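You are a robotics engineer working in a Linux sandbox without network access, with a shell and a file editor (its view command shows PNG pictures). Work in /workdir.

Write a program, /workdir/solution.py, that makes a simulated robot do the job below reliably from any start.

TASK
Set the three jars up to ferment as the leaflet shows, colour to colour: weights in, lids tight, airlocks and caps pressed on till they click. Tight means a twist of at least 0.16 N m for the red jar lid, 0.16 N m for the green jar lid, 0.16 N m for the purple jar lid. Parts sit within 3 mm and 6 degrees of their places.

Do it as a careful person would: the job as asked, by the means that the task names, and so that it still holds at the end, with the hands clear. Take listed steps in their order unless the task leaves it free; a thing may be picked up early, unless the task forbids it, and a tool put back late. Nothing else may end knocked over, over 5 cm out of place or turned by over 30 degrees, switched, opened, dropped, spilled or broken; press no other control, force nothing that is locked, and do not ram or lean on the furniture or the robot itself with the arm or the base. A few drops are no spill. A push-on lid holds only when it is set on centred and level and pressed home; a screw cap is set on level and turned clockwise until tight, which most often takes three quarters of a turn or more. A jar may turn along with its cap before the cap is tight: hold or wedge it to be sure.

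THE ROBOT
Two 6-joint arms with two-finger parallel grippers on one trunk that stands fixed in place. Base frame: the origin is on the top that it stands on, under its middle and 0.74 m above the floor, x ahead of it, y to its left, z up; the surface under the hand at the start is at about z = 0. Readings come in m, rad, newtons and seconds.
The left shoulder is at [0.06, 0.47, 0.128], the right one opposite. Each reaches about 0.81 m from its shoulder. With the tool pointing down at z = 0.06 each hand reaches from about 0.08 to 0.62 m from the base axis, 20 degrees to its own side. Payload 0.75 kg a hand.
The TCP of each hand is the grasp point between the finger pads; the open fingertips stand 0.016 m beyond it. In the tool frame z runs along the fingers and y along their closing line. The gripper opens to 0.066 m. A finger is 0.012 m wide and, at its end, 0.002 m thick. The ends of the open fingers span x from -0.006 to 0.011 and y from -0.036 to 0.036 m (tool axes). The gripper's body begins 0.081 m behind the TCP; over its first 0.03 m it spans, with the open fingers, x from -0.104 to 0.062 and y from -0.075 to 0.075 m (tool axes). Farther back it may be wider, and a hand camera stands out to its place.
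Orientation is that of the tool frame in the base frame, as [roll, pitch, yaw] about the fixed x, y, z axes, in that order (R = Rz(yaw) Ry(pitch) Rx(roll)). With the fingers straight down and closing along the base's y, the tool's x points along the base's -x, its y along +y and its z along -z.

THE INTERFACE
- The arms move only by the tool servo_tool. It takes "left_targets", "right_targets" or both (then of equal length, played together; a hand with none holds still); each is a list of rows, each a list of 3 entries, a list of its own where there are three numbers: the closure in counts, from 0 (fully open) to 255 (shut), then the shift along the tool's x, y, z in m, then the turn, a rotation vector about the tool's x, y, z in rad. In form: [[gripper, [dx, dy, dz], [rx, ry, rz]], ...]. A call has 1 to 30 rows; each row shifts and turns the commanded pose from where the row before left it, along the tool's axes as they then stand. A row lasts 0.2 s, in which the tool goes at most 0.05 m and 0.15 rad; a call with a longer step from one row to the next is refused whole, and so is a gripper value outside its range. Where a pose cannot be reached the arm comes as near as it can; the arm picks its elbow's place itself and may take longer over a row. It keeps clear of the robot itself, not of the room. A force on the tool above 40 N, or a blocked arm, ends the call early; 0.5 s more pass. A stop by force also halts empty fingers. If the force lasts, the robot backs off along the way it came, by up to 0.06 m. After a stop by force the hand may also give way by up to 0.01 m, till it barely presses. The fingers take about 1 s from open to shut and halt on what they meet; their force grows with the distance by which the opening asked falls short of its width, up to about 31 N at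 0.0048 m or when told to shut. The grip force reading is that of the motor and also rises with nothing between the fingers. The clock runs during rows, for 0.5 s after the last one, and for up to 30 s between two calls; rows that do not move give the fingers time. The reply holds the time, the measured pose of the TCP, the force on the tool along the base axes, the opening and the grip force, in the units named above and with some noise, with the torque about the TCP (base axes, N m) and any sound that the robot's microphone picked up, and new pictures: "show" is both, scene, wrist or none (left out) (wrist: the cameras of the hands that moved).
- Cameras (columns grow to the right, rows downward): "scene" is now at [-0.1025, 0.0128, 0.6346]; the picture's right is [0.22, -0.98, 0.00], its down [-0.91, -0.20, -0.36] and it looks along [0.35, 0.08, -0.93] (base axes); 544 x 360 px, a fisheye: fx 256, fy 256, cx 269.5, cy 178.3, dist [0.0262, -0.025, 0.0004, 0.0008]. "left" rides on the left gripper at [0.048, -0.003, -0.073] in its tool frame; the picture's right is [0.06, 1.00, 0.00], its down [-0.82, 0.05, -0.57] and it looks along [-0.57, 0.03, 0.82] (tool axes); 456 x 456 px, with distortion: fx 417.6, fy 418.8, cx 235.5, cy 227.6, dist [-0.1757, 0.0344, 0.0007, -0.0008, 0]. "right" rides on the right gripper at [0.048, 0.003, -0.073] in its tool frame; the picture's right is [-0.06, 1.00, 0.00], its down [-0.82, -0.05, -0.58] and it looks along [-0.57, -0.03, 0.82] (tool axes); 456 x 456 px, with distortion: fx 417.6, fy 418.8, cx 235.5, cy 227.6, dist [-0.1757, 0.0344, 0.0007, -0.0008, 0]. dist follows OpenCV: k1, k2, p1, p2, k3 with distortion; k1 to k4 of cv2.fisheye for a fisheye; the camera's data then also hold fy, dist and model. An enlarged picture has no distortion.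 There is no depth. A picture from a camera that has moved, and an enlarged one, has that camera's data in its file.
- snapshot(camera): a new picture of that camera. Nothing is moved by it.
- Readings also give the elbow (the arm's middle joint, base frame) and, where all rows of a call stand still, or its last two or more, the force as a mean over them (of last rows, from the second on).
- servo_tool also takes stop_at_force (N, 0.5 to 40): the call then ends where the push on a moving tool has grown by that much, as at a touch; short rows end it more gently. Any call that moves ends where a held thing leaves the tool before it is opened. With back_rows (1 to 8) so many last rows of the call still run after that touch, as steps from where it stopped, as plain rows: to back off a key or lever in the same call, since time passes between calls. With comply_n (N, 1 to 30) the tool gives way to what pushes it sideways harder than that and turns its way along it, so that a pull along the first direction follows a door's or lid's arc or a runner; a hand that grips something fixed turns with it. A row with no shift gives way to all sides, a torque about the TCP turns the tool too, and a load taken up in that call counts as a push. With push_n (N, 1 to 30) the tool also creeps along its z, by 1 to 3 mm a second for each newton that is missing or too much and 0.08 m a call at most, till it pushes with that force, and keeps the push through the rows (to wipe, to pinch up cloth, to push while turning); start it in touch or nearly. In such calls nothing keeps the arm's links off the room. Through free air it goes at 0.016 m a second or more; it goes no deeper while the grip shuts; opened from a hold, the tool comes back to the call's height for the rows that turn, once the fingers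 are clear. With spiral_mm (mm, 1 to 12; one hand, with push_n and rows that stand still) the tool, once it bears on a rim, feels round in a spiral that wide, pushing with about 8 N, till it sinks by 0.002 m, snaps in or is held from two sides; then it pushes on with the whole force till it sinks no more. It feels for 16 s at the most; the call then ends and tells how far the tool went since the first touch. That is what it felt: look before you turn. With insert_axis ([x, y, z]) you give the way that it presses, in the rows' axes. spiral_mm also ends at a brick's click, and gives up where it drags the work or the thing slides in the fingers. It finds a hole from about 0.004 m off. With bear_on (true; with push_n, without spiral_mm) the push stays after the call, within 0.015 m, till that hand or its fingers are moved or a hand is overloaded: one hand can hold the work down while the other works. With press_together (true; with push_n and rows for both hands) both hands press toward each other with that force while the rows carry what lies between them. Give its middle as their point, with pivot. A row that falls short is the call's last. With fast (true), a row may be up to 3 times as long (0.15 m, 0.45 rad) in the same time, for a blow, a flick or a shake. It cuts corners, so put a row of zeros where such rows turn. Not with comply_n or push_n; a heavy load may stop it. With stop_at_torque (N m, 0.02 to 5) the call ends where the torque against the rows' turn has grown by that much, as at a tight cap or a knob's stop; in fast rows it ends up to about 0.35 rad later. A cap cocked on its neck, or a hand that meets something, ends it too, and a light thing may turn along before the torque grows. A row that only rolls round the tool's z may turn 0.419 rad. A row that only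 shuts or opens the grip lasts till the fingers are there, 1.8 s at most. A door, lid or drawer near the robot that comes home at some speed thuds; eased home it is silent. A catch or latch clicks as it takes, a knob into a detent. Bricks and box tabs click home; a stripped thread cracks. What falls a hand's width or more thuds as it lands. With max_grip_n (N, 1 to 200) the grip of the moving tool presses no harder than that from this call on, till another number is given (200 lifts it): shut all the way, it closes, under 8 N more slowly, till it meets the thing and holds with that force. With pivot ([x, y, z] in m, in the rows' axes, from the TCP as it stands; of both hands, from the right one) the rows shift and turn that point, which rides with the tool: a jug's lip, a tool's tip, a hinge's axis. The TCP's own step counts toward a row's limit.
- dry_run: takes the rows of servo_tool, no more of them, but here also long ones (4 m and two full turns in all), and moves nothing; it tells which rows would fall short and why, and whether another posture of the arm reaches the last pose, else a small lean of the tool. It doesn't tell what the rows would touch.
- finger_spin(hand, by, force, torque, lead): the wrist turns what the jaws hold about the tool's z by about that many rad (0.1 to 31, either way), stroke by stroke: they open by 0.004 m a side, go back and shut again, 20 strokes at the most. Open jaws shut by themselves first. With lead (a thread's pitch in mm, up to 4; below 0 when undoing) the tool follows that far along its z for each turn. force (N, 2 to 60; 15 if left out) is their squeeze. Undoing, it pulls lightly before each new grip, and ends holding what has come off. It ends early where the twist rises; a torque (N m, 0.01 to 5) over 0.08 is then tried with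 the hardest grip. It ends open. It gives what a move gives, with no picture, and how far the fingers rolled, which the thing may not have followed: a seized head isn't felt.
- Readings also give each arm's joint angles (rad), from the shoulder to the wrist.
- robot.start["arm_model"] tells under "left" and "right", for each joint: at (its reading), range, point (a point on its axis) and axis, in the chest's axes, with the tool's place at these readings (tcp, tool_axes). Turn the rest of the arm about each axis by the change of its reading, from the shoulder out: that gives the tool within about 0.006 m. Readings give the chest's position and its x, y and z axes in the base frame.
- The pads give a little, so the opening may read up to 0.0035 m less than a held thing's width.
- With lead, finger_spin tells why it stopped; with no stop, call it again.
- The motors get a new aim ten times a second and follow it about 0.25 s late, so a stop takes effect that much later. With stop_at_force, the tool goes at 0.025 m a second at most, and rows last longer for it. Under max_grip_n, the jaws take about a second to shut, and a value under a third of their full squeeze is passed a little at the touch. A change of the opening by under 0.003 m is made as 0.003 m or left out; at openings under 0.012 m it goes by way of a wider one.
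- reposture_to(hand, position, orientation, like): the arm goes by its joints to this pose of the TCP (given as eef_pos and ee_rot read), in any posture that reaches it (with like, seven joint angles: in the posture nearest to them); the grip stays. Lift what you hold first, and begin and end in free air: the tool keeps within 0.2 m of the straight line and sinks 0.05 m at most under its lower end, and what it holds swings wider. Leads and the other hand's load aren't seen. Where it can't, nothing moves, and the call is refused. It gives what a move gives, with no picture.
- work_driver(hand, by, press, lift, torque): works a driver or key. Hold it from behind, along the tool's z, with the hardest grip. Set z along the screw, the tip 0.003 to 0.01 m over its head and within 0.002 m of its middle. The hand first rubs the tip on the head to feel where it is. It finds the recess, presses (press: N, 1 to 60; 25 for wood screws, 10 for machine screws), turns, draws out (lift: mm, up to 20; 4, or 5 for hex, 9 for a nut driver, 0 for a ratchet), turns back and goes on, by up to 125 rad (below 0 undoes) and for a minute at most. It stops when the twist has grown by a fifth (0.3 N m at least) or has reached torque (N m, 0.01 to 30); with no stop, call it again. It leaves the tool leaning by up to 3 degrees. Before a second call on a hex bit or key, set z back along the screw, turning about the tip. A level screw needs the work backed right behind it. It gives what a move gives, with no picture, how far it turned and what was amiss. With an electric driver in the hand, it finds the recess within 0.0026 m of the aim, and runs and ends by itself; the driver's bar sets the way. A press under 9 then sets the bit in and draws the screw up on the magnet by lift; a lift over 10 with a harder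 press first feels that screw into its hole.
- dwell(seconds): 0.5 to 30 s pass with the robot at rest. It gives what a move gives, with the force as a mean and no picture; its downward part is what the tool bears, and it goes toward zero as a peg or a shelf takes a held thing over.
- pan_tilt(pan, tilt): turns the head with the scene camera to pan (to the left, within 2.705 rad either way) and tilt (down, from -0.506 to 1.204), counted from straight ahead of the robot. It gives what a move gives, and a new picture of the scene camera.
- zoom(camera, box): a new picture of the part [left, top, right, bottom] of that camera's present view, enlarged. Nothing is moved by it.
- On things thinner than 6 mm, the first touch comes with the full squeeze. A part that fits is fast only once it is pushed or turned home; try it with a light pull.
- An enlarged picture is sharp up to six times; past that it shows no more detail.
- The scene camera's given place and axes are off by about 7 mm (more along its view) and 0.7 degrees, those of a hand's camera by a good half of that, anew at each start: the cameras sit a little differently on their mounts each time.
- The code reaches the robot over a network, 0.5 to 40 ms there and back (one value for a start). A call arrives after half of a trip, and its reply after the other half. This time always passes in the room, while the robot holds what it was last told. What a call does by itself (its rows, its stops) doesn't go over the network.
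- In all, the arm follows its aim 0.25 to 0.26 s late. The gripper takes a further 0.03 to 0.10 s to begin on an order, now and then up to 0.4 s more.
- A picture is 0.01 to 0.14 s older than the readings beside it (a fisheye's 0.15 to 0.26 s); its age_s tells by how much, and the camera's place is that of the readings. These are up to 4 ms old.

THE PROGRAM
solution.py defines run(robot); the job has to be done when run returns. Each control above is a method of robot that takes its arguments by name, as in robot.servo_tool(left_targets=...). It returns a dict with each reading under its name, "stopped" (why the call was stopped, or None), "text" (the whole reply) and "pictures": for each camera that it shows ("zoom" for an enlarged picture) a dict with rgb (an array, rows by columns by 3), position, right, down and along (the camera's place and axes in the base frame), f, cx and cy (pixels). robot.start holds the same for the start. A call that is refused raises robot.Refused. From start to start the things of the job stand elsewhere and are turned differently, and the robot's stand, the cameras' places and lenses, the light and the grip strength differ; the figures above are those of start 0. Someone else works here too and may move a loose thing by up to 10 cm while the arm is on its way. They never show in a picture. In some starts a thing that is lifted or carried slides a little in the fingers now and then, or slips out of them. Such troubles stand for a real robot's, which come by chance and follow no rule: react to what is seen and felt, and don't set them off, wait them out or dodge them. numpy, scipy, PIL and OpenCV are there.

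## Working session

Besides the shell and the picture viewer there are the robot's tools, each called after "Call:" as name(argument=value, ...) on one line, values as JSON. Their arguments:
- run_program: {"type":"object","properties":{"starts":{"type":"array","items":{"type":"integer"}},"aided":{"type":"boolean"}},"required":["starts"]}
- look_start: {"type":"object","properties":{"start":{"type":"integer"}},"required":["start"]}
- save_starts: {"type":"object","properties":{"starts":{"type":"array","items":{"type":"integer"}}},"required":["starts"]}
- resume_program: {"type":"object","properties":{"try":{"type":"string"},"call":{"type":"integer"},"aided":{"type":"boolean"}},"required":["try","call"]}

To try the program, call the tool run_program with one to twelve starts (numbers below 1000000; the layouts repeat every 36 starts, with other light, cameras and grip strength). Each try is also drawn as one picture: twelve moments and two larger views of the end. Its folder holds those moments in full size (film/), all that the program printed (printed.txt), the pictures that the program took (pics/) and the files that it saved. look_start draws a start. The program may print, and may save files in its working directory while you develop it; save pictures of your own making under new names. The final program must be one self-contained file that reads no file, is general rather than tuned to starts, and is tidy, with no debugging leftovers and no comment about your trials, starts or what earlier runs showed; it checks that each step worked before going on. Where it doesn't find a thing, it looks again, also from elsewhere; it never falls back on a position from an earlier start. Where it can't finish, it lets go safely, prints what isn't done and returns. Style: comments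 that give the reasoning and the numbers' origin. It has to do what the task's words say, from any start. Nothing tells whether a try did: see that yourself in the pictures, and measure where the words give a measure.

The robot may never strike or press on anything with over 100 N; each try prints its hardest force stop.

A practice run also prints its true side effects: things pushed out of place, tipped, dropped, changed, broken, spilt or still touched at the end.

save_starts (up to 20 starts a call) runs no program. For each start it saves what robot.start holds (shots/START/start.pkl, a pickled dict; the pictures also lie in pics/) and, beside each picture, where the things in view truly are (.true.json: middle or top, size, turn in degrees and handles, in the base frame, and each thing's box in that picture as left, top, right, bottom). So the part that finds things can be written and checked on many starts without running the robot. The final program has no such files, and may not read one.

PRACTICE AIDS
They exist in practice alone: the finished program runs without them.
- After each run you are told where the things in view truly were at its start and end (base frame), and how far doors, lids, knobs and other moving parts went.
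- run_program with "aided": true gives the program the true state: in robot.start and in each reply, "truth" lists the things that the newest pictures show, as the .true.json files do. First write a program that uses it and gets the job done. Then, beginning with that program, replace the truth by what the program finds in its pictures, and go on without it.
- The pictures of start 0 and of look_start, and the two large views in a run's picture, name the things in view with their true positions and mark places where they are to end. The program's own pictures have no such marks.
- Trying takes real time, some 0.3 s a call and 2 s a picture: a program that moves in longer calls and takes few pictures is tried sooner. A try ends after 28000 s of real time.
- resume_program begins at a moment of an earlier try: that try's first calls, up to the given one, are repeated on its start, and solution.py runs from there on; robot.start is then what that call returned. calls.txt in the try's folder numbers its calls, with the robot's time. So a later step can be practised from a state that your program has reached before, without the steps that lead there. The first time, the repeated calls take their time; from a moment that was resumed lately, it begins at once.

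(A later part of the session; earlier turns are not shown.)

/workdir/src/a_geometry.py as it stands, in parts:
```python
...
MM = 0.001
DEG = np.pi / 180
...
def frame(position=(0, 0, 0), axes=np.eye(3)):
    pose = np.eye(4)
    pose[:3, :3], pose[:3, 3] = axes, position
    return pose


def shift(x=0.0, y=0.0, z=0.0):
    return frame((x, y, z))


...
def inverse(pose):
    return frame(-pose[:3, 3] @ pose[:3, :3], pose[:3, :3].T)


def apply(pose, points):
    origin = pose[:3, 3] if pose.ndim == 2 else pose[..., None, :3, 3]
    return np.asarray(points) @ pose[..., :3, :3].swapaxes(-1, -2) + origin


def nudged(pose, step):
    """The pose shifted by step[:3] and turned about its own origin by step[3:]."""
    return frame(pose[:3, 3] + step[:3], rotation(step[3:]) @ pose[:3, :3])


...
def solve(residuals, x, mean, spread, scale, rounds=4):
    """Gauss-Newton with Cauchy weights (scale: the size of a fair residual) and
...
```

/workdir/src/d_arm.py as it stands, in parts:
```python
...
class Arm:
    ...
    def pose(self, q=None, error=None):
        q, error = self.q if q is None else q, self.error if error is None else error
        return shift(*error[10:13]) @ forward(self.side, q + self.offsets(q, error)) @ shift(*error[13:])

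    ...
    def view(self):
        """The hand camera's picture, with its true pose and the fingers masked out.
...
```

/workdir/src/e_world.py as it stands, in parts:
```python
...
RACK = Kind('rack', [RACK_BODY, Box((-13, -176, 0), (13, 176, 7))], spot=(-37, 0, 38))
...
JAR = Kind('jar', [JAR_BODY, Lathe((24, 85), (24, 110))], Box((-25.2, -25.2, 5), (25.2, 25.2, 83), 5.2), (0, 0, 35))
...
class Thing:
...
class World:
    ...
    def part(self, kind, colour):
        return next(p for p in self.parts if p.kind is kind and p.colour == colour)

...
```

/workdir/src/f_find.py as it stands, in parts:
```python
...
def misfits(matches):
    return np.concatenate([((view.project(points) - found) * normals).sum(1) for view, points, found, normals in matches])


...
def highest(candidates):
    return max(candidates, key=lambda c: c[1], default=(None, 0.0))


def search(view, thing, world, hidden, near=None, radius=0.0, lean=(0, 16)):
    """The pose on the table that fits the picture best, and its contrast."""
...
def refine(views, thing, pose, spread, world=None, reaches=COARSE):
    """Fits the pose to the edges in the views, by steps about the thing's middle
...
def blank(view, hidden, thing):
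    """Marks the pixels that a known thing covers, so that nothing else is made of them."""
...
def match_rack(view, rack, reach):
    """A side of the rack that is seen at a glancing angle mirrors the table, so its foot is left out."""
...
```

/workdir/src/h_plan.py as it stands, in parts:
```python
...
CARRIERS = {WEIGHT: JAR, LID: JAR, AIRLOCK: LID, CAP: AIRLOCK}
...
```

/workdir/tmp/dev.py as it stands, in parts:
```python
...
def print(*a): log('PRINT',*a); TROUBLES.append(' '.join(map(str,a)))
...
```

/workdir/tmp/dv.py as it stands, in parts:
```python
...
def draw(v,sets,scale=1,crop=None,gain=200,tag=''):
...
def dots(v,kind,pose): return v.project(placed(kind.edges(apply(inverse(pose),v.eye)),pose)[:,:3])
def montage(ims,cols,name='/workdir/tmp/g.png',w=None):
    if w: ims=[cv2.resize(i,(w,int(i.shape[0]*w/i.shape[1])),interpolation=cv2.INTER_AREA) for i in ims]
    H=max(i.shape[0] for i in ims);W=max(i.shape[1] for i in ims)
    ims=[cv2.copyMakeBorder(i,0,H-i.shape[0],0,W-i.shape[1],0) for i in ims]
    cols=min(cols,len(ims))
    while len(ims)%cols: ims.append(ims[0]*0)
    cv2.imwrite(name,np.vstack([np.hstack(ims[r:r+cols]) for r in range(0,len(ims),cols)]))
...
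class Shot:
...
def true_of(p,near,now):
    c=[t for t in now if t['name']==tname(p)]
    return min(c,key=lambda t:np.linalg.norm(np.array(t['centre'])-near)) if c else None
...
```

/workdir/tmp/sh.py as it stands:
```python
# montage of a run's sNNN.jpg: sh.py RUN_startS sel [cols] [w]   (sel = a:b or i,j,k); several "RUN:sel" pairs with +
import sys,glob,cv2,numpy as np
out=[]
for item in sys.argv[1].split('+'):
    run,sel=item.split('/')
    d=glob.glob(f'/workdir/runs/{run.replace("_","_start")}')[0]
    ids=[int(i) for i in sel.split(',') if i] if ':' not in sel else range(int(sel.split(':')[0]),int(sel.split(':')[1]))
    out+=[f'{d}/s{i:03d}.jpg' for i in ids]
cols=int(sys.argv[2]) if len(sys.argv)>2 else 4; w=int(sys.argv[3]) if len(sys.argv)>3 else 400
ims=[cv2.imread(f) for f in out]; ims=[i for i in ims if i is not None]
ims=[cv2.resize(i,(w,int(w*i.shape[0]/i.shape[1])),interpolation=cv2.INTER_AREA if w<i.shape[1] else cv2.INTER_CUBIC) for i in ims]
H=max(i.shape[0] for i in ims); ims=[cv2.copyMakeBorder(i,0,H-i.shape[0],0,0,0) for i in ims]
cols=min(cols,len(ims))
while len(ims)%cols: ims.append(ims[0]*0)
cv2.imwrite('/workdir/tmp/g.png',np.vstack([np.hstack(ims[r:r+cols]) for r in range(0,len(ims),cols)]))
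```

```bash
cd /workdir && cat > tmp/an64.py <<'EOF'
import sys
sys.path.insert(0,'/workdir/tmp')
from dv import *
np.set_printoptions(precision=1,suppress=True,linewidth=200)
kind=sys.argv[2]
for d in sorted(sum([glob.glob(f'/workdir/runs/{r}_*') for r in sys.argv[1].split()],[])):
    L=open(d+'/log.txt').read().splitlines()
    for i,l in enumerate(L):
        if 'lined up' in l and re.search(rf'hold \w+ {kind} ',L[i-1]):
            s=Shot(f"{d}/s{int(re.search(r' s(\d+)\s*$',L[i-1])[1]):03d}.pkl"); a=s.arm; p=a.held
            car=s.world.part(CARRIERS[p.kind],p.colour); T=s.view.truth
            t,j=true_of(p,np.zeros(3),T),true_of(car,car.middle,T)
            if not t or not j: print(s.name,'no truth'); continue
            off=(np.array(t['centre'])-j['centre'])/MM; est=apply(a.pose()@a.in_hand,p.kind.middle)-car.middle
            res=[re.search(r'off \[([^\]]*)\]',x)[1].split() for x in L[i+1:i+3] if 'lower' in x]
            print(s.name,a.side[0],p.colour[0],'true off in tool',((off-est/MM)*[1,1,0]@a.pose()[:3,:3])[:2],'carrier off seat',((j['centre']-car.middle)/MM)[:2],'lower',res[0], 'FAIL' if 'lower' in L[i+2] else '')
EOF
python tmp/an64.py "030 031 032" lid 2>&1 | tail -60
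```

```text
030_12/40 l r true off in tool [0.8 0.5] carrier off seat [23.8 -2.6] lower ['0.3', '-0.1', '7.6'] 
030_13/32 l r true off in tool [ 2.2 -0.3] carrier off seat [15.2 -2.8] lower ['0.6', '-1.', '6.4'] 
030_13/39 l g true off in tool [-0.3  0.6] carrier off seat [13.  -0.8] lower ['0.2', '-0.6', '6.5'] 
030_13/46 r p true off in tool [-1.6  2. ] carrier off seat [13.9 -1.8] lower ['0.1', '-0.', '11.9'] FAIL
031_1/39 l r true off in tool [-0.6  0.2] carrier off seat [-1.  1.] lower ['0.1', '-0.1', '5.8'] 
031_1/44 l g true off in tool [-0.8 -0.8] carrier off seat [-0.  1.] lower ['0.8', '-0.2', '6.7'] 
031_1/49 r p true off in tool [ 1.6 -1.7] carrier off seat [-0.  1.] lower ['-0.7', '-0.5', '12.1'] FAIL
031_12/36 l r true off in tool [-0.2  0.2] carrier off seat [-1. -0.] lower ['-0.2', '0.2', '6.1'] 
031_12/40 l g true off in tool [-0.8 -0.2] carrier off seat [-0.  1.] lower ['1.3', '-0.1', '5.5'] 
031_12/44 r p true off in tool [ 0.2 -0.2] carrier off seat [-0.  1.] lower ['-0.1', '0.2', '6.4'] 
031_13/40 l r true off in tool [0.9 0.4] carrier off seat [0. 0.] lower ['0.7', '-1.1', '6.7'] 
031_13/56 l g true off in tool [ 1.4 -1.1] carrier off seat [1. 0.] lower ['0.8', '-1.4', '6.4'] 
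031_13/61 r p true off in tool [-0.2 -0.5] carrier off seat [ 0. -0.] lower ['0.6', '0.', '7.5'] 
031_15/40 l r true off in tool [1.2 0.6] carrier off seat [-0. -1.] lower ['0.2', '-1.', '6.8'] 
031_15/51 l g true off in tool [-1.3  0. ] carrier off seat [-1.  1.] lower ['-0.2', '0.2', '7.2'] 
031_15/59 r p true off in tool [1.1 2.3] carrier off seat [-1.  0.] lower ['1.', '0.5', '7.9'] 
031_16/43 l r true off in tool [-1.5  0.5] carrier off seat [-1.  1.] lower ['-0.3', '0.1', '6.'] 
031_16/51 l g true off in tool [-0.1  0.5] carrier off seat [0. 1.] lower ['-0.8', '0.', '6.2'] 
031_16/56 r p true off in tool [-0.2 -0.9] carrier off seat [ 1. -1.] lower ['-0.6', '1.2', '6.'] 
031_17/47 l r true off in tool [-0.   1.4] carrier off seat [-1.  1.] lower ['0.', '-1.1', '7.7'] 
031_17/52 l g true off in tool [1.1 2. ] carrier off seat [-1. -0.] lower ['-0.5', '-2.1', '7.9'] 
031_17/57 r p true off in tool [ 1.1 -1. ] carrier off seat [-0. -0.] lower ['-0.1', '1.8', '7.3'] 
031_7/32 l r true off in tool [-1.3  0.9] carrier off seat [0. 1.] lower ['0.1', '0.1', '6.4'] 
031_7/41 l g true off in tool [-0.7  1.5] carrier off seat [0. 0.] lower ['-0.1', '-0.2', '6.6'] 
031_7/46 l p true off in tool [-0.7  0.2] carrier off seat [0. 1.] lower ['-0.5', '0.6', '6.9'] 
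031_9/41 l r true off in tool [ 1.4 -0.4] carrier off seat [ 1. -0.] lower ['0.6', '-0.6', '6.7'] 
031_9/46 r g true off in tool [0.9 0.1] carrier off seat [0. 1.] lower ['0.2', '-0.', '6.7'] 
032_12/46 l r true off in tool [-1.4 -1.3] carrier off seat [-1.  1.] lower ['1.4', '-0.3', '6.7'] 
032_12/51 l g true off in tool [-0.8  0.8] carrier off seat [-1.  1.] lower ['-0.2', '0.5', '6.5'] 
032_12/57 r p true off in tool [0.6 1.3] carrier off seat [0. 0.] lower ['0.8', '0.4', '6.8'] 
032_13/47 l r true off in tool [-0.1 -1.1] carrier off seat [-1.  1.] lower ['1.4', '-0.2', '7.4'] 
032_13/57 l g true off in tool [-0.  -1.5] carrier off seat [-0.  1.] lower ['0.9', '0.3', '7.4'] 
032_13/63 r p true off in tool [-0.5 -1.6] carrier off seat [ 0. -0.] lower ['-0.2', '0.1', '7.8'] 
032_16/43 l r true off in tool [-0.3  0.1] carrier off seat [-1.  1.] lower ['0.4', '0.3', '6.5'] 
032_16/49 l g true off in tool [-0.5  0.2] carrier off seat [-1.  1.] lower ['0.1', '-0.1', '6.8'] 
032_16/54 r p true off in tool [-0.2  1. ] carrier off seat [ 1. -0.] lower ['0.4', '-0.', '6.2'] 
032_17/45 l r true off in tool [ 0.2 -0.5] carrier off seat [0. 1.] lower ['-0.2', '-0.9', '7.2'] 
032_17/50 l g true off in tool [0.2 0. ] carrier off seat [0. 1.] lower ['0.6', '-0.7', '7.'] 
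032_17/55 r p true off in tool [ 0.7 -0.9] carrier off seat [-1.  1.] lower ['-0.3', '0.8', '6.3'] 
032_2/54 l r true off in tool [ 0.2 -1.7] carrier off seat [-1.  1.] lower ['0.3', '1.', '8.2'] 
032_2/59 r g true off in tool [ 2.  -0.7] carrier off seat [ 0. -0.] lower ['0.1', '0.7', '7.4'] 
032_24/49 l r true off in tool [-2.2  0.3] carrier off seat [ 0. -1.] lower ['0.7', '-0.4', '10.6'] FAIL
032_24/83 l g true off in tool [-3.3  1. ] carrier off seat [0. 0.] lower ['-0.5', '-1.5', '9.5'] 
032_24/92 r p true off in tool [-0.4 -0.4] carrier off seat [0. 0.] lower ['0.1', '-0.3', '7.4'] 
032_26/44 l r true off in tool [0.6 1.3] carrier off seat [0. 0.] lower ['-0.1', '-1.2', '7.2'] 
032_26/52 l g true off in tool [1.2 0.6] carrier off seat [0. 0.] lower ['1.2', '-1.6', '7.4'] 
032_26/57 r p true off in tool [ 0.1 -0.3] carrier off seat [ 0. -0.] lower ['0.5', '2.3', '12.6'] FAIL
032_28/45 l r true off in tool [-1.4  0.2] carrier off seat [-1.  1.] lower ['-0.1', '0.6', '6.'] 
032_28/50 r g true off in tool [ 1.6 -0.6] carrier off seat [0. 0.] lower ['0.7', '1.5', '8.2'] 
032_28/55 r p true off in tool [ 1.  -0.9] carrier off seat [0. 0.] lower ['-0.7', '1.8', '8.9'] 
032_7/39 l r true off in tool [ 0.5 -0.5] carrier off seat [ 0. -0.] lower ['0.8', '-1.2', '7.6'] 
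032_7/47 l g true off in tool [ 0.8 -0.2] carrier off seat [0. 0.] lower ['0.9', '-1.3', '7.1'] 
032_7/52 l p true off in tool [0.3 0.3] carrier off seat [-1.  0.] lower ['-0.1', '1.2', '7.1'] 
032_9/42 l r true off in tool [-0.7  0.2] carrier off seat [-1.  1.] lower ['-0.', '-0.6', '6.6'] 
032_9/50 r g true off in tool [-0.3 -1.7] carrier off seat [ 0. -0.] lower ['-0.5', '-1.', '10.9'] FAIL
```

```bash
cd /workdir && python tmp/sh.py 032_24/49,50,51,60+032_2/54,59 3 456
```

```text
(no output)
```

View /workdir/tmp/g.png

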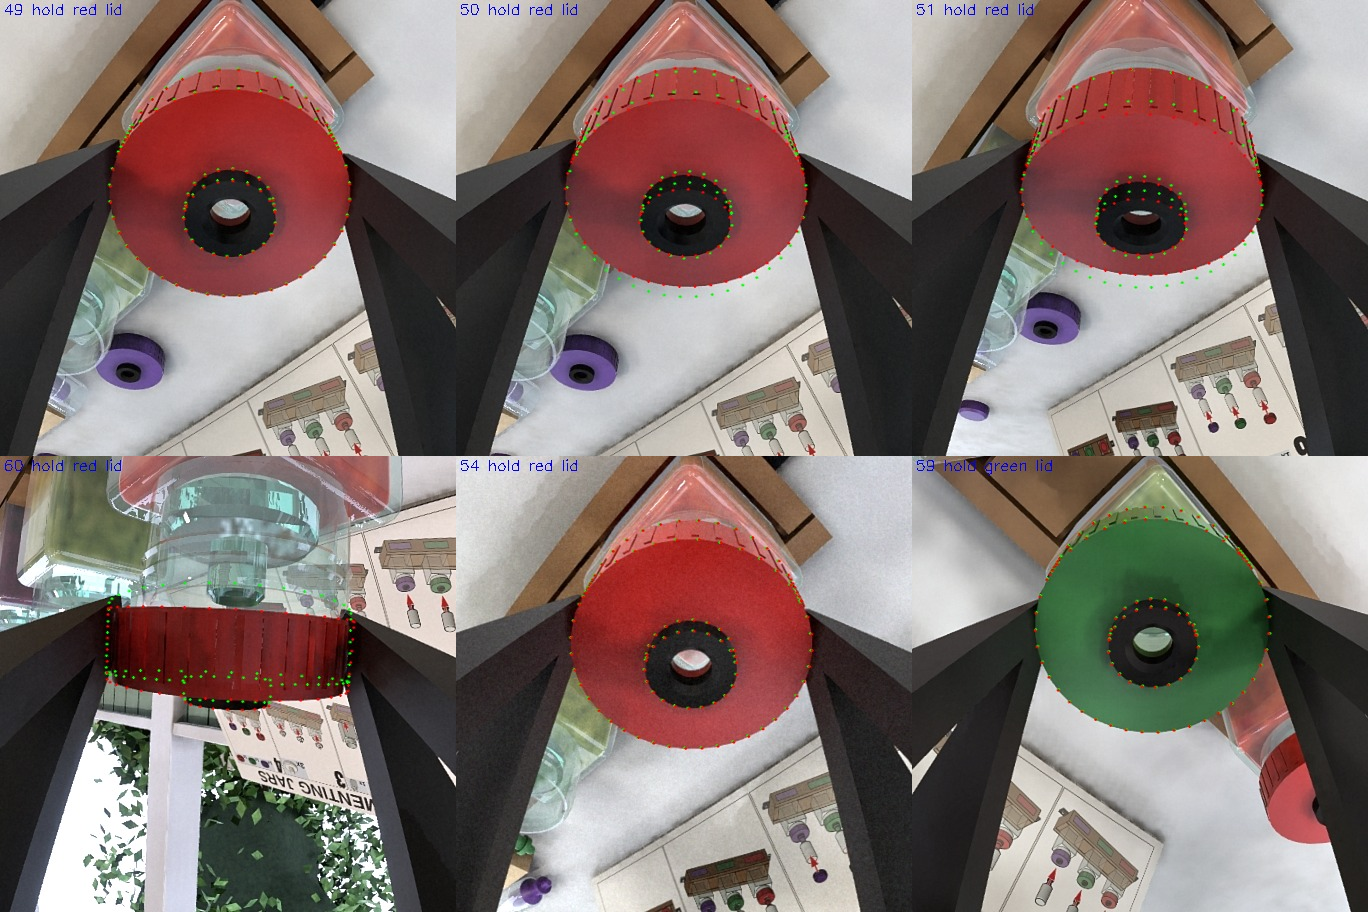

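```bash
cd /workdir && cat src/b_view.py src/c_shapes.py src/f_find.py
```

```text
# ---------------------------------------------------------------- pictures

class View:
    """A picture, balanced so that the white table reads (1, 1, 1), with its camera."""

    def __init__(self, picture, balance=True):
        u, _, vt = np.linalg.svd(np.array([picture['right'], picture['down'], picture['along']], float).T)
        self.pose = frame(picture['position'], u @ vt)
        self.focal = np.array([picture['f'], picture.get('fy', picture['f'])], float)
        self.centre = np.array([picture['cx'], picture['cy']], float)
        self.model, self.dist = picture.get('model'), picture.get('dist')
        rgb = np.asarray(picture['rgb'], np.float32)
        self.rgb = balanced(rgb) if balance else rgb
        self.size = np.array(rgb.shape[1::-1])
        self.hidden = np.zeros(rgb.shape[:2], np.float32)
        self.channels = {}

    @property
    def eye(self):
        return self.pose[:3, 3]

    def lens(self, ray):
        """OpenCV's two lens models, from camera axes to pixels."""
        depth = np.maximum(ray[..., 2], 1e-4)
        x, y, k = ray[..., 0] / depth, ray[..., 1] / depth, self.dist
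        if self.model == 'fisheye':
            r = np.hypot(x, y) + 1e-12
            t = np.arctan(r)
            s = t * (1 + k[0] * t ** 2 + k[1] * t ** 4 + k[2] * t ** 6 + k[3] * t ** 8) / r
            x, y = x * s, y * s
        elif self.model:
            m = np.minimum(x * x + y * y, 1.5)
            s = 1 + m * (k[0] + m * (k[1] + m * k[4]))
            x, y = (x * s + 2 * k[2] * x * y + k[3] * (m + 2 * x * x),
                    y * s + k[2] * (m + 2 * y * y) + 2 * k[3] * x * y)
        return np.stack([x, y], -1) * self.focal + self.centre

    def project(self, points):
        return self.lens((np.asarray(points) - self.eye) @ self.pose[:3, :3])

    def shows(self, pixels):
        inside = ((pixels > 3) & (pixels < self.size - 4)).all(-1)
        return inside & (sample(self.hidden, pixels) < 0.01)

    def channel(self, name):
        if name not in self.channels:
            self.channels[name] = colourness(self.rgb, name).astype(np.float32)
        return self.channels[name]


def balanced(raw):
    """Takes the colour cast from the brighter, nearly grey pixels. Where the table
    is overexposed, the fingers serve instead, which are a little redder than it,
    and a clipped channel is taken to be as bright as the brightest."""
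    pixels = raw[::4, ::4].reshape(-1, 3) + 1
    top = pixels.max(1)
    grey = np.ptp(pixels, axis=1) < 0.25 * top
    table = grey & (top >= np.percentile(top, 45))
    if not table.any():
        return raw / np.float32(200)
    usable, tint = table & (top < 250), np.float32(1)
    if usable.mean() < 0.08 and (grey & (top < 120)).mean() > 0.05:
        usable, tint = grey & (top < 120), np.float32([1.035, 1, 0.985])
    cast = np.median(pixels[usable] / pixels[usable, 1:2], 0) / tint if usable.any() else np.float32(1)
    rgb = raw / cast
    rgb = np.where(raw >= 252, rgb.max(2, keepdims=True), rgb)
    return rgb / (np.median(rgb[::4, ::4].reshape(-1, 3)[table]) + 1)


def colourness(rgb, name):
    """How much each pixel has of a colour, whatever the brightness: 0 for grey."""
    r, g, b = rgb[..., 0], rgb[..., 1], rgb[..., 2]
    top = np.maximum(np.maximum(r, g), b)
    if name == 'dark':
        return -np.log(top + 0.25)
    if name == 'rack':
        return np.clip(np.max([colourness(rgb, n) for n in ('wood', 'red', 'green', 'purple')], 0), 0, 0.3)
    if name == 'glass':
        return (g - r - 3 * np.maximum(g - b - 0.05, 0) - np.maximum(b - g - 0.01, 0)) / (top + 0.08)
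    if name == 'pickles':
        return (g - b - 2 * np.maximum(r - g, 0)) / (top + 0.08)
    if name == 'beets':
        return ((r + b) / 2 - g - np.maximum(np.abs(r - b) - 0.12 * top, 0)) / (top + 0.08)
    if name == 'wood':
        return 2 * np.minimum(r - g, g - b) / (top + 0.08)
    if name == 'red':
        return (np.minimum(r - g, r - b) - np.maximum(g - b, 0)) / (top + 0.08)
    if name == 'green':
        return np.minimum(g - r, g - b) / (top + 0.08)
    return np.minimum(b - g, 2 * (r - g)) / (top + 0.08)


def sample(image, pixels):
    """Bilinear samples; remap takes at most 32767 rows, hence the padded block."""
    flat = pixels.reshape(-1, 2)
    block = np.zeros((len(flat) // 256 + 1, 256, 2), np.float32)
    block.reshape(-1, 2)[:len(flat)] = flat
    values = cv2.remap(image, block, None, cv2.INTER_LINEAR, borderMode=cv2.BORDER_REPLICATE)
    return values.reshape((-1,) + image.shape[2:])[:len(flat)].reshape(pixels.shape[:-1] + image.shape[2:])


def table_map(tiles):
    """Joins enlarged pictures of one camera into the picture that the camera
    would take if it looked straight down: a map of the table, 0.8 mm a pixel."""
    eye, step = np.array(tiles[0]['position']), 0.8 * MM
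    x, y = np.arange(0.84, -0.06, -step), np.arange(0.76, -0.76, -step)
    total, weight = np.zeros((len(x), len(y), 3), np.float32), np.full((len(x), len(y)), 1e-6, np.float32)
    for tile in (View(t, balance=False) for t in tiles):
        K = np.array([[tile.focal[0], 0, tile.centre[0]], [0, tile.focal[1], tile.centre[1]], [0, 0, 1]])
        H = K @ tile.pose[:3, :3].T @ np.array([[0, -step, x[0] - eye[0]], [-step, 0, y[0] - eye[1]], [0, 0, -eye[2]]])
        rim = np.minimum(*[np.minimum(k, n - 1 - k) for k, n in zip(np.indices(tile.size[::-1]), tile.size[::-1])])
        part, share = [cv2.warpPerspective(a, H, (len(y), len(x)), flags=cv2.INTER_LINEAR | cv2.WARP_INVERSE_MAP)
                       for a in (tile.rgb, rim.astype(np.float32) ** 2)]
        total += part * share[..., None]
        weight += share
    view = View(dict(rgb=total / weight[..., None], position=eye, right=-EY, down=-EX, along=-EZ, f=eye[2] / step,
                     cx=(y[0] - eye[1]) / step, cy=(x[0] - eye[0]) / step))
    view.hidden = (weight < 4).astype(np.float32)
    return view


# ------------------------------------------------------------------ shapes
# Each shape tells which edges a camera sees of it: rows of point, tangent,
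# outward normal and whether the edge is part of the outline.

CIRCLE = np.array([turn_z(angle * DEG)[:3, 0] for angle in range(0, 360, 9)])


def edge_rows(points, tangents, normals, outline):
    rows = np.empty((len(points), 10))
    rows[:, :3], rows[:, 3:6], rows[:, 6:9], rows[:, 9] = points, tangents, normals, outline
    return rows


def faint(edges):
    """Edges that show, but not as the outline of a colour."""
    return edges * (np.arange(10) < 9)


def ring(radius, height):
    return edge_rows((CIRCLE * radius + np.outer(height, EZ)) * MM, np.cross(EZ, CIRCLE), CIRCLE, False)


class Box:
    def __init__(self, low, high, rounding=0):
        self.low, self.high, self.rounding = np.array(low) * MM, np.array(high) * MM, rounding * MM

    def distance(self, points):
        d = np.maximum(self.low - points, points - self.high)
        return np.linalg.norm(np.maximum(d, 0), axis=-1) + np.minimum(d.max(-1), 0)

    def skin(self, step=12 * MM):
        points = grid(*[np.linspace(a, b, int((b - a) / step) + 2) for a, b in zip(self.low, self.high)])
        return points[self.distance(points) > -1e-6]

    def edges(self, eye):
        rows, faces = [], (eye < self.low, eye > self.high)
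        ends = self.low + self.rounding, self.high - self.rounding
        for a, i, j in itertools.product(range(3), (0, 1), (0, 1)):
            b, c = (a + 1) % 3, (a + 2) % 3
            rim = faces[i][b] != faces[j][c]
            if rim or (faces[i][b] and not self.rounding):
                points = np.tile(ends[i] * AXES[b] + ends[j] * AXES[c], (int(4 + 150 * (self.high - self.low)[a]), 1))
                points[:, a] = np.linspace(self.low[a] + 6 * MM, self.high[a] - 6 * MM, len(points))
                normal = unit((2 * i - 1) * AXES[b] + (2 * j - 1) * AXES[c])
                # A rounded edge shows where the line of sight grazes it.
                graze = unit(np.cross(AXES[a], eye - points[0]))
                rows.append(edge_rows(points + self.rounding * np.sign(graze @ normal) * graze, AXES[a], normal, rim))
        return np.vstack(rows)


class Lathe:
    """A round shape about z, from its (radius, height) profile in mm, bottom to top."""

    def __init__(self, *profile):
        self.profile = np.array([(0, profile[0][1]), *profile, (0, profile[-1][1])]) * MM
        self.steps = np.diff(self.profile, axis=0)
        self.normals = unit(self.steps[:, ::-1] * [1, -1])

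    def radius(self, z):
        return np.interp(z, self.profile[1:-1, 1], self.profile[1:-1, 0], left=0, right=0)

    def distance(self, points):
        flat = np.stack([np.hypot(points[..., 0], points[..., 1]), points[..., 2]], -1)
        offset = flat[..., None, :] - self.profile[:-1]
        share = np.clip((offset * self.steps).sum(-1) / (self.steps ** 2).sum(-1), 0, 1)
        d = np.linalg.norm(offset - share[..., None] * self.steps, axis=-1).min(-1)
        return np.where(flat[..., 0] < self.radius(flat[..., 1]), -d, d)

    def skin(self):
        return np.vstack([CIRCLE[::5] * r + EZ * z for r, z in self.profile[1:-1]])

    def edges(self, eye):
        rows, profile, normals, out = [], self.profile, self.normals, CIRCLE
        faces = normals[:, :1] * (out @ eye - profile[:-1, :1]) + normals[:, 1:] * (eye[2] - profile[:-1, 1:]) > 0
        for i in range(1, len(profile) - 1):
            (r, z), normal = profile[i], unit(normals[i - 1] + normals[i])
            convex = normals[i - 1] @ self.steps[i] < 0
            seen = faces[i - 1] | faces[i] if convex else faces[i - 1] & faces[i]
            seen &= np.arange(40) % (1 if r > 10 * MM else 2) == 0
            rows.append(edge_rows(out * r + EZ * z, np.cross(EZ, out), out * normal[0] + EZ * normal[1],
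                                  faces[i - 1] != faces[i])[seen])
        for start, step, normal in zip(profile, self.steps, normals):
            if abs(normal[0]) < 0.1:
                continue
            # Where the line of sight grazes this band of the surface.
            cosine = (start[0] - normal[1] * (eye[2] - start[1]) / normal[0]) / (np.hypot(*eye[:2]) + 1e-9)
            count = int(np.linalg.norm(step) / (2.5 * MM))
            if abs(cosine) < 1 and count:
                band = start + step * (np.arange(count)[:, None] + 0.5) / count
                for a in np.arctan2(eye[1], eye[0]) + np.arccos(cosine) * np.array([1, -1]):
                    plane = np.array([[np.cos(a), np.sin(a), 0], EZ])
                    rows.append(edge_rows(band @ plane, unit(step) @ plane, normal @ plane, True))
        rows = np.vstack(rows)
        # An edge with more of the shape behind it is no part of the outline.
        rows[:, 9] *= ~self.hides(rows[:, :3] + 1.2 * MM * rows[:, 6:9], 2 * rows[:, :3] - eye)
        return rows[~self.hides(rows[:, :3] + 0.4 * MM * rows[:, 6:9], eye)]

    def hides(self, points, eye):
        sight = points[:, None] + unit(eye - points)[:, None] * np.arange(1, 70, 1.5)[:, None] * MM
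        return (np.hypot(sight[..., 0], sight[..., 1]) < self.radius(sight[..., 2])).any(1)


def placed(edges, pose):
    return np.c_[apply(pose, edges[:, :3]), edges[:, 3:6] @ pose[:3, :3].T, edges[:, 6:9] @ pose[:3, :3].T, edges[:, 9]]


def across(view, edges):
    """The edges' pixels and the outward direction across them in the picture."""
    pixels = view.project(edges[:, :3])
    normals = unit(view.project(edges[:, :3] + 1e-4 * edges[:, 3:6]) - pixels)[:, ::-1] * [1, -1]
    outward = view.project(edges[:, :3] + 1e-4 * edges[:, 6:9]) - pixels
    return pixels, normals * np.where((outward * normals).sum(1) < 0, -1, 1)[:, None]


def match_edges(view, edges, reach, channel=None):
    """Seeks each edge within reach pixels across it: as a drop of the named
    channel on the way out, or else as any step of colour. Returns the pixels
    found, the directions of the search and the steps' heights (0: none)."""
    pixels, normals = across(view, edges)
    offsets = np.arange(-reach - 1.5, reach + 1.51, 0.5)
    lines = pixels[:, None] + normals[:, None] * offsets[:, None]
    strips = lines[:, :, None] + (normals[:, ::-1] * [1, -1])[:, None, None] * np.array([[-1], [0], [1]])
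    profile = sample(view.channel(channel) if channel else view.rgb, strips).mean(2)
    steps = profile[:, :-4] - profile[:, 4:]
    if not channel:
        steps = np.linalg.norm(steps, axis=-1)
    peak = steps[:, 1:-1].argmax(1) + 1
    before, height, after = (steps[np.arange(len(peak)), peak + k] for k in (-1, 0, 1))
    clear = (height >= before) & (height >= after)
    offset = offsets[peak + 2] + clear * 0.25 * (before - after) / np.minimum(before - 2 * height + after, -1e-9)
    found = pixels + normals * offset[:, None]
    return found, normals, height * (clear & view.shows(found) & view.shows(pixels))


# ---------------------------------------------------------- finding things

# The step in each channel at which an outline counts as fully there.
CONTRAST = {'red': 0.15, 'green': 0.15, 'purple': 0.15, 'pickles': 0.09, 'beets': 0.045, 'glass': 0.05,
            'wood': 0.12, 'rack': 0.2}
# The contrast at which a thing counts as seen. Lids and caps can pass for each
# other and for an airlock's stem, so at first they are taken only with more.
SEEN, SURE = 0.42, {LID: 0.3, CAP: 0.35}


def outline(view, kind, pose):
    edges = kind.edges(apply(inverse(pose), view.eye))
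    return placed(edges[edges[:, 9] > 0], pose)


def misfits(matches):
    return np.concatenate([((view.project(points) - found) * normals).sum(1) for view, points, found, normals in matches])


def contrast(view, thing, pose, shifts, hidden):
    """For each shift of the pose: how much of the outline has the thing's
    colour just inside it and not just outside, from 0 to 1."""
    edges = outline(view, thing.kind, pose)
    edges = edges[::len(edges) // 100 + 1]
    pixels, normals = across(view, edges)
    gap = normals * 2.2 * MM * view.focal[0] / ((pose[:3, 3] - view.eye) @ view.pose[:3, 2])
    pixels = view.project(edges[:, :3] + shifts[:, None])
    channel, full, weights = view.channel(thing.channel), CONTRAST[thing.channel], None
    if thing.kind is AIRLOCK:
        # The bell is pale behind the clear body, and counts less.
        bell = apply(inverse(pose), edges[:, :3])[:, 2] > 36 * MM
        full, weights = np.where(bell, 0.3 * full, full), np.where(bell, 0.6, 1)
    inner, outer = sample(channel, pixels - gap), sample(channel, pixels + gap)
    step = np.clip((np.minimum(inner, 2.5 * full) - np.maximum(outer, -0.5 * full)) / full, -0.3, 1)
    return np.average(np.where(view.shows(pixels) & (sample(hidden, pixels - gap) < 0.5), step, 0.2), 1, weights)


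def lying(heading, pitch=0.0, height=16 * MM):
    """An airlock on its side, the axis at its middle so high, its open end raised by pitch."""
    return shift(z=height) @ turn_z(heading) @ turn_y(np.pi / 2 - pitch) @ shift(z=-AIRLOCK.middle[2])


def attitudes(kind, lean):
    """The ways in which a thing may rest on the table."""
    if kind is AIRLOCK:
        return [lying(heading * DEG, lean[0] * DEG, lean[1] * MM) for heading in range(0, 360, 10)]
    turns = {JAR: range(0, 90, 10), BLOCK: range(0, 180, 4), RACK: [0]}.get(kind, [0])
    return [turn_z(angle * DEG) for angle in turns]


def highest(candidates):
    return max(candidates, key=lambda c: c[1], default=(None, 0.0))


def search(view, thing, world, hidden, near=None, radius=0.0, lean=(0, 16)):
    """The pose on the table that fits the picture best, and its contrast."""
    kind, poses = thing.kind, attitudes(thing.kind, lean)
    low, high = world.table if near is None else np.clip([near[:2] - radius, near[:2] + radius], *world.table)
    pitch = 4 * MM if kind in (JAR, BLOCK, RACK) else 2.5 * MM
    spots = grid(np.arange(low[0], high[0], pitch), np.arange(low[1], high[1], pitch), [apply(poses[0], kind.spot)[2]])
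    pixels = view.project(spots)
    # A jar's neck pales its contents in a ring, so three heights are tried.
    probes = spots[:, None] + EZ * np.array([-0.025, 0, 0.04] if kind is JAR else [0])[:, None]
    coloured = sample(view.channel(thing.channel), view.project(probes)).max(1) > 0.5 * CONTRAST[thing.channel]
    covered = hidden.copy()
    if world.leaflet.pose is not None:
        blank(view, covered, world.leaflet)
    spots = spots[coloured & view.shows(pixels) & (sample(covered, pixels) < 0.5)]
    if kind is not RACK:
        spots = spots[world.distance(spots, [world.block, *world.parts]) > 3 * MM]
    cells = np.unique(np.round(spots[:, :2] / 0.07) @ [1, 1000], return_inverse=True)[1]

    def best(pose, shifts):
        scores = contrast(view, thing, pose, shifts, hidden)
        return frame(shifts[scores.argmax()]) @ pose, scores.max()

    def polished(pose):
        steps = np.linspace(-0.75, 0.75, 7) * pitch
        turns = [0] if len(poses) == 1 else np.linspace(-6, 6, 5) * DEG
        middle = pose @ shift(*kind.spot)
        return highest(best(nudged(middle, np.r_[0, 0, 0, 0, 0, turn]) @ shift(*-kind.spot), grid(steps, steps, [0]))
                       for turn in turns)
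    coarse = [highest(best(frame(group.mean(0) - apply(attitude, kind.spot)) @ attitude, group - group.mean(0))
                      for attitude in poses) for group in (spots[cells == cell] for cell in np.unique(cells))]
    return highest(polished(pose) for pose, _ in sorted(coarse, key=lambda c: -c[1])[:3])


# How far from a guess an edge is sought, in mm, round by round.
COARSE, FINE = (3, 2, 2, 1.2, 0.8, 0.6), (0.9, 0.7, 0.5, 0.4)


def refine(views, thing, pose, spread, world=None, reaches=COARSE):
    """Fits the pose to the edges in the views, by steps about the thing's middle
    of about the given spread. Returns the pose and the share of the outline in
    view that then lies on an edge. Edges are first taken in the thing's colour,
    which ignores shadows, and last in all colours, which is sharper."""
    kind = thing.kind
    middle, back, step = pose @ shift(*kind.middle), shift(*-kind.middle), np.zeros(6)
    for reach in np.array(reaches) * MM:
        pose, matches, count = nudged(middle, step) @ back, [], 0
        fine = reach < 1 * MM
        for view in views:
            edges = kind.edges(apply(inverse(pose), view.eye))
            edges = edges if fine else edges[edges[:, 9] > 0]
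            points = apply(pose, edges[:, :3])
            seen = view.shows(view.project(points))
            if world is not None:
                sight = points[:, None] + unit(view.eye - points)[:, None] * np.arange(4, 130, 5)[:, None] * MM
                seen &= world.distance(sight, [thing]).min(1) > 0
            if not seen.any():
                continue
            edges = edges[seen]
            pixels = max(reach * view.focal[0] / ((middle[:3, 3] - view.eye) @ view.pose[:3, 2]), 1.5)
            found, normals, steps = match_edges(view, placed(edges, pose), round(2 * pixels) / 2, None if fine else thing.channel)
            good = steps > (0.035 if fine else 0.15 * CONTRAST[thing.channel])
            matches.append((view, edges[good, :3], found[good], normals[good], edges[good, 9] > 0))
            count += edges[:, 9].sum()
        if sum(len(m[1]) for m in matches) < 12:
            return pose, 0.0

        def residuals(x):
            moved = nudged(middle, x) @ back
            return misfits([(m[0], apply(moved, m[1]), m[2], m[3]) for m in matches])
        step, _ = solve(residuals, step, 0, spread, max(pixels / 3, 0.6), 3)
    close = np.abs(residuals(step)) < 1
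    return nudged(middle, step) @ back, (close & np.concatenate([m[4] for m in matches])).sum() / max(count, 25)


def support(view, kind, pose, steps, gap):
    """For each small step (shift, turn about the thing's middle) from the pose: the
    share of the thing's edges that lie within gap pixels of a step of colour."""
    edges = placed(kind.edges(apply(inverse(pose), view.eye)), pose)
    edges = edges[view.shows(view.project(edges[:, :3]))]
    if len(edges) < 12:
        return np.zeros(len(steps))
    edges, middle = edges[::len(edges) // 120 + 1], apply(pose, kind.middle)
    turns = Rotation.from_rotvec(steps[:, 3:]).as_matrix()
    pixels = view.project((edges[:, :3] - middle) @ turns.transpose(0, 2, 1) + middle + steps[:, None, :3])
    gap = gap * across(view, edges)[1]
    step = np.linalg.norm(sample(view.rgb, pixels + gap) - sample(view.rgb, pixels - gap), axis=-1)
    return np.where(view.shows(pixels), step / (step + 0.05), 0.4).mean(1)


def resting(kind, height=1.5 * MM):
    """How far a thing on the table may be off a first guess, for refine()."""
    return np.array([5 * MM, 5 * MM, height, 0.15 * DEG, 0.15 * DEG, (6 if kind in (JAR, AIRLOCK, BLOCK, RACK) else 0.01) * DEG])


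def blank(view, hidden, thing):
    """Marks the pixels that a known thing covers, so that nothing else is made of them."""
    for solid in thing.kind.solids:
        points = apply(thing.pose, solid.skin())
        pixels = view.project(points[unit(points - view.eye) @ view.pose[:3, 2] > 0.3])
        if len(pixels):
            hull = cv2.convexHull(np.round(pixels).astype(np.int32))
            cv2.fillConvexPoly(hidden, hull, 1)
            cv2.polylines(hidden, [hull], True, 1, 5)


def find_table(view, world):
    """Draws the table's bounds in to where the map stops being white."""
    x, y = np.arange(0.2, 0.75, 0.004), np.arange(-0.72, 0.72, 0.004)
    rgb = sample(view.rgb, view.project(grid(x, y, [0]))).reshape(len(x), len(y), 3)
    white = (rgb.min(2) > 0.6) & (np.ptp(rgb, axis=2) < 0.15)
    off = y[(white[x < 0.6].mean(0) < 0.3) & (np.abs(y) > 0.45)]
    beyond = x[(white[:, np.abs(y) < 0.5].mean(1) < 0.5) & (x > 0.55)]
    world.table[:, 1] = off[off < 0].max(initial=-0.7) + 0.01, off[off > 0].min(initial=0.7) - 0.01
    world.table[1, 0] = beyond.min(initial=0.72) - 0.01


def find_leaflet(view):
    """By its print: the digits 5 and 6 and two dark drawings of the rack, with
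    blank paper round them (mm to the left of its middle, and up the sheet)."""
    marks = np.array([(191, 127), (91, 127), (25, 57), (0, 53), (-25, 49), (-120, 67), (-150, 67), (-180, 67),
                      (0, 20), (-150, 30), (-150, 100), (-50, 125), (-100, 40), (150, 12), (60, 100), (30, 125)])
    points = apply(turn_y(LEAFLET_LEAN), np.c_[np.zeros(len(marks)), marks] * MM)
    dark = cv2.GaussianBlur(view.channel('dark'), (0, 0), 4)
    places, best, best_pose = grid(np.arange(0.36, 0.7, 0.004), np.arange(-0.35, 0.35, 0.004), [0]), 0, None
    for angle in np.arange(-30, 31, 2) * DEG:
        values = sample(dark, view.project(places[:, None] + apply(turn_z(angle), points)))
        scores = np.sort(values[:, :8])[:, 1:6].mean(1) - np.sort(values[:, 8:])[:, 2:7].mean(1)
        if scores.max() > best:
            best, best_pose = scores.max(), frame(places[scores.argmax()]) @ turn_z(angle) @ turn_y(LEAFLET_LEAN)
    return best_pose, best


class Head:
    """The scene camera, turned so that it sees the whole table."""

    def __init__(self, robot):
        self.robot, self.correction = robot, np.zeros(6)
        self.wide = View(robot.pan_tilt(pan=0, tilt=1.1)['pictures']['scene'])

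    def zoom(self, centre, side):
        corner = np.clip(centre - side / 2, 0, self.wide.size - side)
        return self.robot.zoom(camera='scene', box=[int(k) for k in (*corner, *(corner + side))])['pictures']['zoom']

    def map(self):
        corners = self.wide.project(grid([0, 0.3, 0.64], [-0.62, 0, 0.62], [0, 0.1]))
        low, high = corners.min(0), corners.max(0)
        side = ((high - low) / [4, 2]).max() + 6
        centres = grid(*[np.linspace(a + side / 2, b - side / 2, n) for a, b, n in zip(low, high, (4, 2))])
        view = table_map([self.zoom(centre, side) for centre in centres])
        view.pose = nudged(view.pose, self.correction)
        return view

    def close_up(self, point):
        view = View(self.zoom(self.wide.project(point), 70))
        view.pose = nudged(view.pose, self.correction)
        return view

    def find_rack(self, view, world):
        """The rack fixes the frame of all later work. It is level and on the
        table, which also corrects the height and lean of this camera."""
        rack, given = world.rack, view.pose
        rack.pose, score = search(view, rack, world, view.hidden, np.array([0.3, 0]), 0.25)
        if score < 0.5:
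            raise Trouble('the rack was not found')
        start, x = rack.pose, np.zeros(6)

        def residuals(x):
            self.correction = np.r_[0, 0, x[3:], 0]
            view.pose, rack.pose = nudged(given, self.correction), nudged(start, np.r_[x[:2], 0, 0, 0, x[2]])
            return misfits([(view, apply(rack.pose, local), found, normals)])
        for reach in (8, 5, 3, 2, 2):
            _, points, found, normals = match_rack(view, rack, reach)
            local = apply(inverse(rack.pose), points)
            x, _ = solve(residuals, x, 0, np.array([0.03, 0.03, 3 * DEG, 0.008, 0.7 * DEG, 0.7 * DEG]), max(reach / 4, 0.4))
            residuals(x)


def match_rack(view, rack, reach):
    """A side of the rack that is seen at a glancing angle mirrors the table, so its foot is left out."""
    eye = apply(inverse(rack.pose), view.eye)
    edges = RACK.edges(eye)
    facing = (unit(eye - edges[:, :3]) * unit(edges[:, 6:9] * [1, 1, 0])).sum(1)
    edges = placed(edges[((edges[:, 2] > 37 * MM) | (facing > 0.3)) & ((edges[:, 9] > 0) | (reach <= 2))], rack.pose)
    found, normals, steps = match_edges(view, edges, reach, 'rack' if reach > 2 else None)
    return view, edges[steps > 0.06, :3], found[steps > 0.06], normals[steps > 0.06]


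def in_block(view, thing, world, hidden):
    """An airlock may still stand in one of the block's three holes, on its collar."""
    shifts = grid([0], [-0.07, 0, 0.07], [0]) @ world.block.pose[:3, :3].T
    pose = world.block.pose @ shift(z=13 * MM)
    scores = contrast(view, thing, pose, shifts, hidden)
    return frame(shifts[scores.argmax()]) @ pose, scores.max()


def survey(view, world, things):
    """Finds the things in a map of the table, the surest kinds first. One that
    does not show keeps the place where it was last seen."""
    hidden = view.hidden.copy()
    for thing in [world.rack, *world.parts]:
        if thing.pose is not None and thing not in things:
            blank(view, hidden, thing)
    found = {}

    def take(thing, pose, score):
        found[thing], thing.pose = score, pose
        if thing.kind is not BLOCK:
            blank(view, hidden, thing)
    things = sorted(things, key=lambda t: (BLOCK, JAR, LID, CAP, AIRLOCK, WEIGHT).index(t.kind))
    nearby = grid(*[np.linspace(-3, 3, 7) * MM] * 2, [0])
    for thing in (t for t in things if t.pose is not None):
        score = contrast(view, thing, thing.pose, nearby, hidden).max()
        if score > max(SEEN, thing.score - 0.15):
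            take(thing, thing.pose, score)
    for sure in (True, False):
        for thing in (t for t in things if t not in found):
            pose, score = search(view, thing, world, hidden)
            if thing.kind is AIRLOCK and world.block.pose is not None:
                pose, score = highest([(pose, score), in_block(view, thing, world, hidden)])
            if score <= SEEN + sure * SURE.get(thing.kind, 0):
                continue
            # A half hidden thing fits in wrong ways too, so near its known place only a clear fit counts.
            if thing.pose is None or score > 0.65 or np.linalg.norm(apply(pose, thing.kind.middle) - thing.middle) > 0.04:
                take(thing, refine([view], thing, pose, resting(thing.kind, 0.1 * MM))[0], score)
                thing.score, thing.tried = score, []
            else:
                take(thing, thing.pose, score)
    return found
```

```bash
cd /workdir && cat > tmp/an65.py <<'EOF'
import sys
sys.path.insert(0,'/workdir/tmp')
from dv import *
np.set_printoptions(precision=1,suppress=True,linewidth=200)
kind=sys.argv[2]; R=[]; ims=[]
for d in sorted(sum([glob.glob(f'/workdir/runs/{r}_*') for r in sys.argv[1].split()],[])):
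    L=open(d+'/log.txt').read().splitlines()
    for i,l in enumerate(L):
        if 'lined up' in l and re.search(rf'hold {kind}',L[i-1]):
            s=Shot(f"{d}/s{int(re.search(r' s(\d+)\s*$',L[i-1])[1]):03d}.pkl"); a=s.arm; p=a.held; w=s.world; view=s.view
            car=w.part(JAR,p.colour); T=s.view.truth; E=a.pose()@a.in_hand
            t,j=true_of(p,apply(E,p.kind.middle),T),true_of(car,car.middle,T)
            if not t or not j: continue
            # true place of the jar as this arm would have to see it
            want=(np.array(j['centre'])-t['centre']+apply(E,p.kind.middle)-car.middle)[:2]/MM
            blank(view,view.hidden,Thing(p.kind,pose=E))
            spread=np.array([3*MM,3*MM,1.5*MM,0.2*DEG,0.2*DEG,1*DEG])
            starts=[shift(x*MM,y*MM)@car.pose for x,y in ((0,0),(3,0),(-3,0),(0,3),(0,-3))]
            pose,share=highest(refine([view],car,st,spread,w) for st in starts)
            top=(0,0,0.11)
            dj=(apply(pose,top)-apply(car.pose,top))[:2]/MM
            # rack
            hid=view.hidden.copy()
            for o in w.parts:
                if o.done: blank(view,view.hidden,o)
            start=w.rack.pose; x=np.zeros(6); rack=copy.copy(w.rack); piv=frame(apply(car.pose,top)); n=0
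            for reach in (8,5,3,2,2):
                _,pts,found,normals=match_rack(view,rack,reach); local=apply(inverse(rack.pose),pts); n=len(pts)
                def res(x):
                    rack.pose=nudged(piv,x)@inverse(piv)@start
                    return misfits([(view,apply(rack.pose,local),found,normals)])
                if n>5: x,_=solve(res,x,0,np.array([2.5*MM,2.5*MM,1.5*MM,0.25*DEG,0.25*DEG,0.4*DEG]),max(reach/4,0.4)); res(x)
            dr=x[:2]/MM
            print(s.name,'want',want,'jar',dj,'%.2f'%share,'rack',dr,n); R.append([want,dj-want,dr-want,(dj+dr)/2-want])
            ims.append(draw(view,[(dots(view,JAR,pose),(0,0,255)),(dots(view,RACK,rack.pose),(0,255,0))],tag=s.name))
R=np.linalg.norm(R,axis=2); print('rms',np.sqrt((R**2).mean(0)),'max',R.max(0),'>2',(R>2).sum(0))
montage(ims[::5][:8],4,w=400)
EOF
python tmp/an65.py "031 032" '\w+ lid' 2>&1 | tail -60
```

```text
031_1/39 want [-0.4  0.4] jar [-5.   1.4] 0.92 rack [ 0.2 -0.9] 25
031_1/44 want [0.6 1. ] jar [-2.7  1.7] 0.88 rack [ 0.2 -0.1] 18
031_1/49 want [1.6 1.7] jar [-4.3  1.1] 0.87 rack [0. 0.] 4
031_12/36 want [-0.2  0.1] jar [-4.3  1.2] 0.50 rack [ 0.2 -0.3] 22
031_12/40 want [0.4 0.7] jar [-0.9  3.1] 0.82 rack [0.1 0. ] 20
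031_12/44 want [-0.1  0.3] jar [-0.9 -2.9] 0.88 rack [-0.1 -0.1] 20
031_13/40 want [ 0.1 -1. ] jar [ 0.5 -1. ] 0.56 rack [-0.3 -0.5] 22
031_13/56 want [ 1.4 -1. ] jar [-2.   0.8] 0.91 rack [0.2 0. ] 16
031_13/61 want [-0.5  0.3] jar [-3.2 -4. ] 0.88 rack [0.3 0.1] 32
031_15/40 want [ 0.1 -1.4] jar [ 0.3 -4. ] 0.76 rack [-0.1 -0.5] 24
031_15/51 want [-0.7  1.1] jar [-0.7  3.5] 0.94 rack [ 0.1 -0. ] 21
031_15/59 want [2.5 0.5] jar [ 2.6 -2.5] 0.72 rack [1.  0.4] 37
031_16/43 want [-1.4  0.7] jar [-0.9  0.1] 0.56 rack [ 0.  -0.5] 30
031_16/51 want [-0.5  0. ] jar [0.8 2.7] 0.87 rack [-0.3  0.1] 16
031_16/56 want [-0.8  0.3] jar [-3.7 -2.6] 0.72 rack [-0.6  1.9] 16
031_17/47 want [-1.2 -0.7] jar [-4.9  1.1] 0.85 rack [ 0.2 -1. ] 20
031_17/52 want [-1.6 -1.6] jar [-0.6 -1.1] 0.96 rack [0.1 1.6] 17
031_17/57 want [-0.3  1.4] jar [-1.2  3.4] 0.76 rack [-0.1  0.8] 22
031_7/32 want [-1.4  0.7] jar [-5.   2.3] 0.71 rack [-0.5 -0.7] 22
031_7/41 want [-1.6 -0.2] jar [-3.8  1. ] 0.79 rack [-0.3  0. ] 19
031_7/46 want [-0.7 -0.1] jar [-5.   0.1] 0.91 rack [-0.  -0.1] 11
031_9/41 want [ 1. -1.] jar [-4.8  0.5] 0.83 rack [ 0.2 -0.6] 21
031_9/46 want [0.6 0.7] jar [-2.6  1.5] 0.52 rack [ 0.4 -0. ] 20
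032_12/46 want [0.5 1.9] jar [0.2 0.4] 0.76 rack [0.6 0. ] 21
032_12/51 want [-0.5  1. ] jar [3.1 1.9] 0.78 rack [0.5 0.2] 16
032_12/57 want [1.4 0.4] jar [-2.1 -1.7] 0.83 rack [ 0.3 -0.5] 39
032_13/47 want [0.8 0.8] jar [0.9 0.9] 0.80 rack [ 0.8 -0.2] 27
032_13/57 want [1.4 0.5] jar [-3.5  2. ] 0.47 rack [0.7 0. ] 17
032_13/63 want [-0.2  1.7] jar [-5.1  1.7] 0.85 rack [0.2 1.3] 11
032_16/43 want [-0.2  0.2] jar [0.1 0. ] 0.84 rack [ 0.9 -0.9] 27
032_16/49 want [-0.3  0.4] jar [-0.3  3.8] 0.83 rack [ 0.7 -0. ] 16
032_16/54 want [ 1.  -0.2] jar [ 3.5 -2.7] 0.72 rack [ 0.1 -0. ] 12
032_17/45 want [0.5 0. ] jar [-4.3  1.3] 0.84 rack [-0.  -0.5] 19
032_17/50 want [ 0.  -0.2] jar [0.1 0.2] 0.96 rack [0.1 0. ] 14
032_17/55 want [-0.6  1. ] jar [ 0.3 -2.3] 0.80 rack [0.4 0.6] 16
032_2/54 want [1.4 0.9] jar [1.1 0.6] 0.72 rack [ 0.8 -0.3] 27
032_2/59 want [0.7 2. ] jar [-3.9  0.9] 0.89 rack [1. 0.] 25
032_24/49 want [-1.6  1.5] jar [-1.  2.] 0.76 rack [-1.3  2.1] 26
032_24/83 want [-1.   3.3] jar [-0.9  2.9] 0.74 rack [-0.7  0. ] 22
032_24/92 want [-0.3  0.5] jar [-5.  1.] 0.76 rack [ 0.6 -0. ] 8
032_26/44 want [-0.6 -1.3] jar [-5.6  0.4] 0.64 rack [-0.1 -1. ] 23
032_26/52 want [ 0.3 -1.3] jar [-2.4  2.9] 0.96 rack [ 0.3 -0. ] 24
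032_26/57 want [0.  0.4] jar [-3.9 -1.5] 0.87 rack [0.3 0.4] 20
032_28/45 want [-0.2  1.4] jar [-0.3  1. ] 0.68 rack [ 0.3 -0. ] 34
032_28/50 want [0.3 1.7] jar [-4.6 -0.5] 0.71 rack [0.1 0. ] 19
032_28/55 want [-0.5  1.2] jar [-0.4  1. ] 0.75 rack [0.1 0.5] 18
032_7/39 want [ 0.7 -0.3] jar [-4.5  2.6] 0.89 rack [ 0.9 -0.3] 21
032_7/47 want [ 0.7 -0.5] jar [-0.   2.8] 0.88 rack [ 1. -0.] 26
032_7/52 want [-0.1 -0.5] jar [-2.9  4.5] 0.84 rack [0.8 0.8] 20
032_9/42 want [-0.3  0.6] jar [ 2.3 -1. ] 0.68 rack [0.2 1.2] 42
032_9/50 want [1.7 0.6] jar [3.1 2.6] 0.81 rack [ 0.3 -0. ] 21
rms [1.4 3.7 1.4 2. ] max [3.4 6.  3.7 3.9] >2 [ 6 39  4 18]
```

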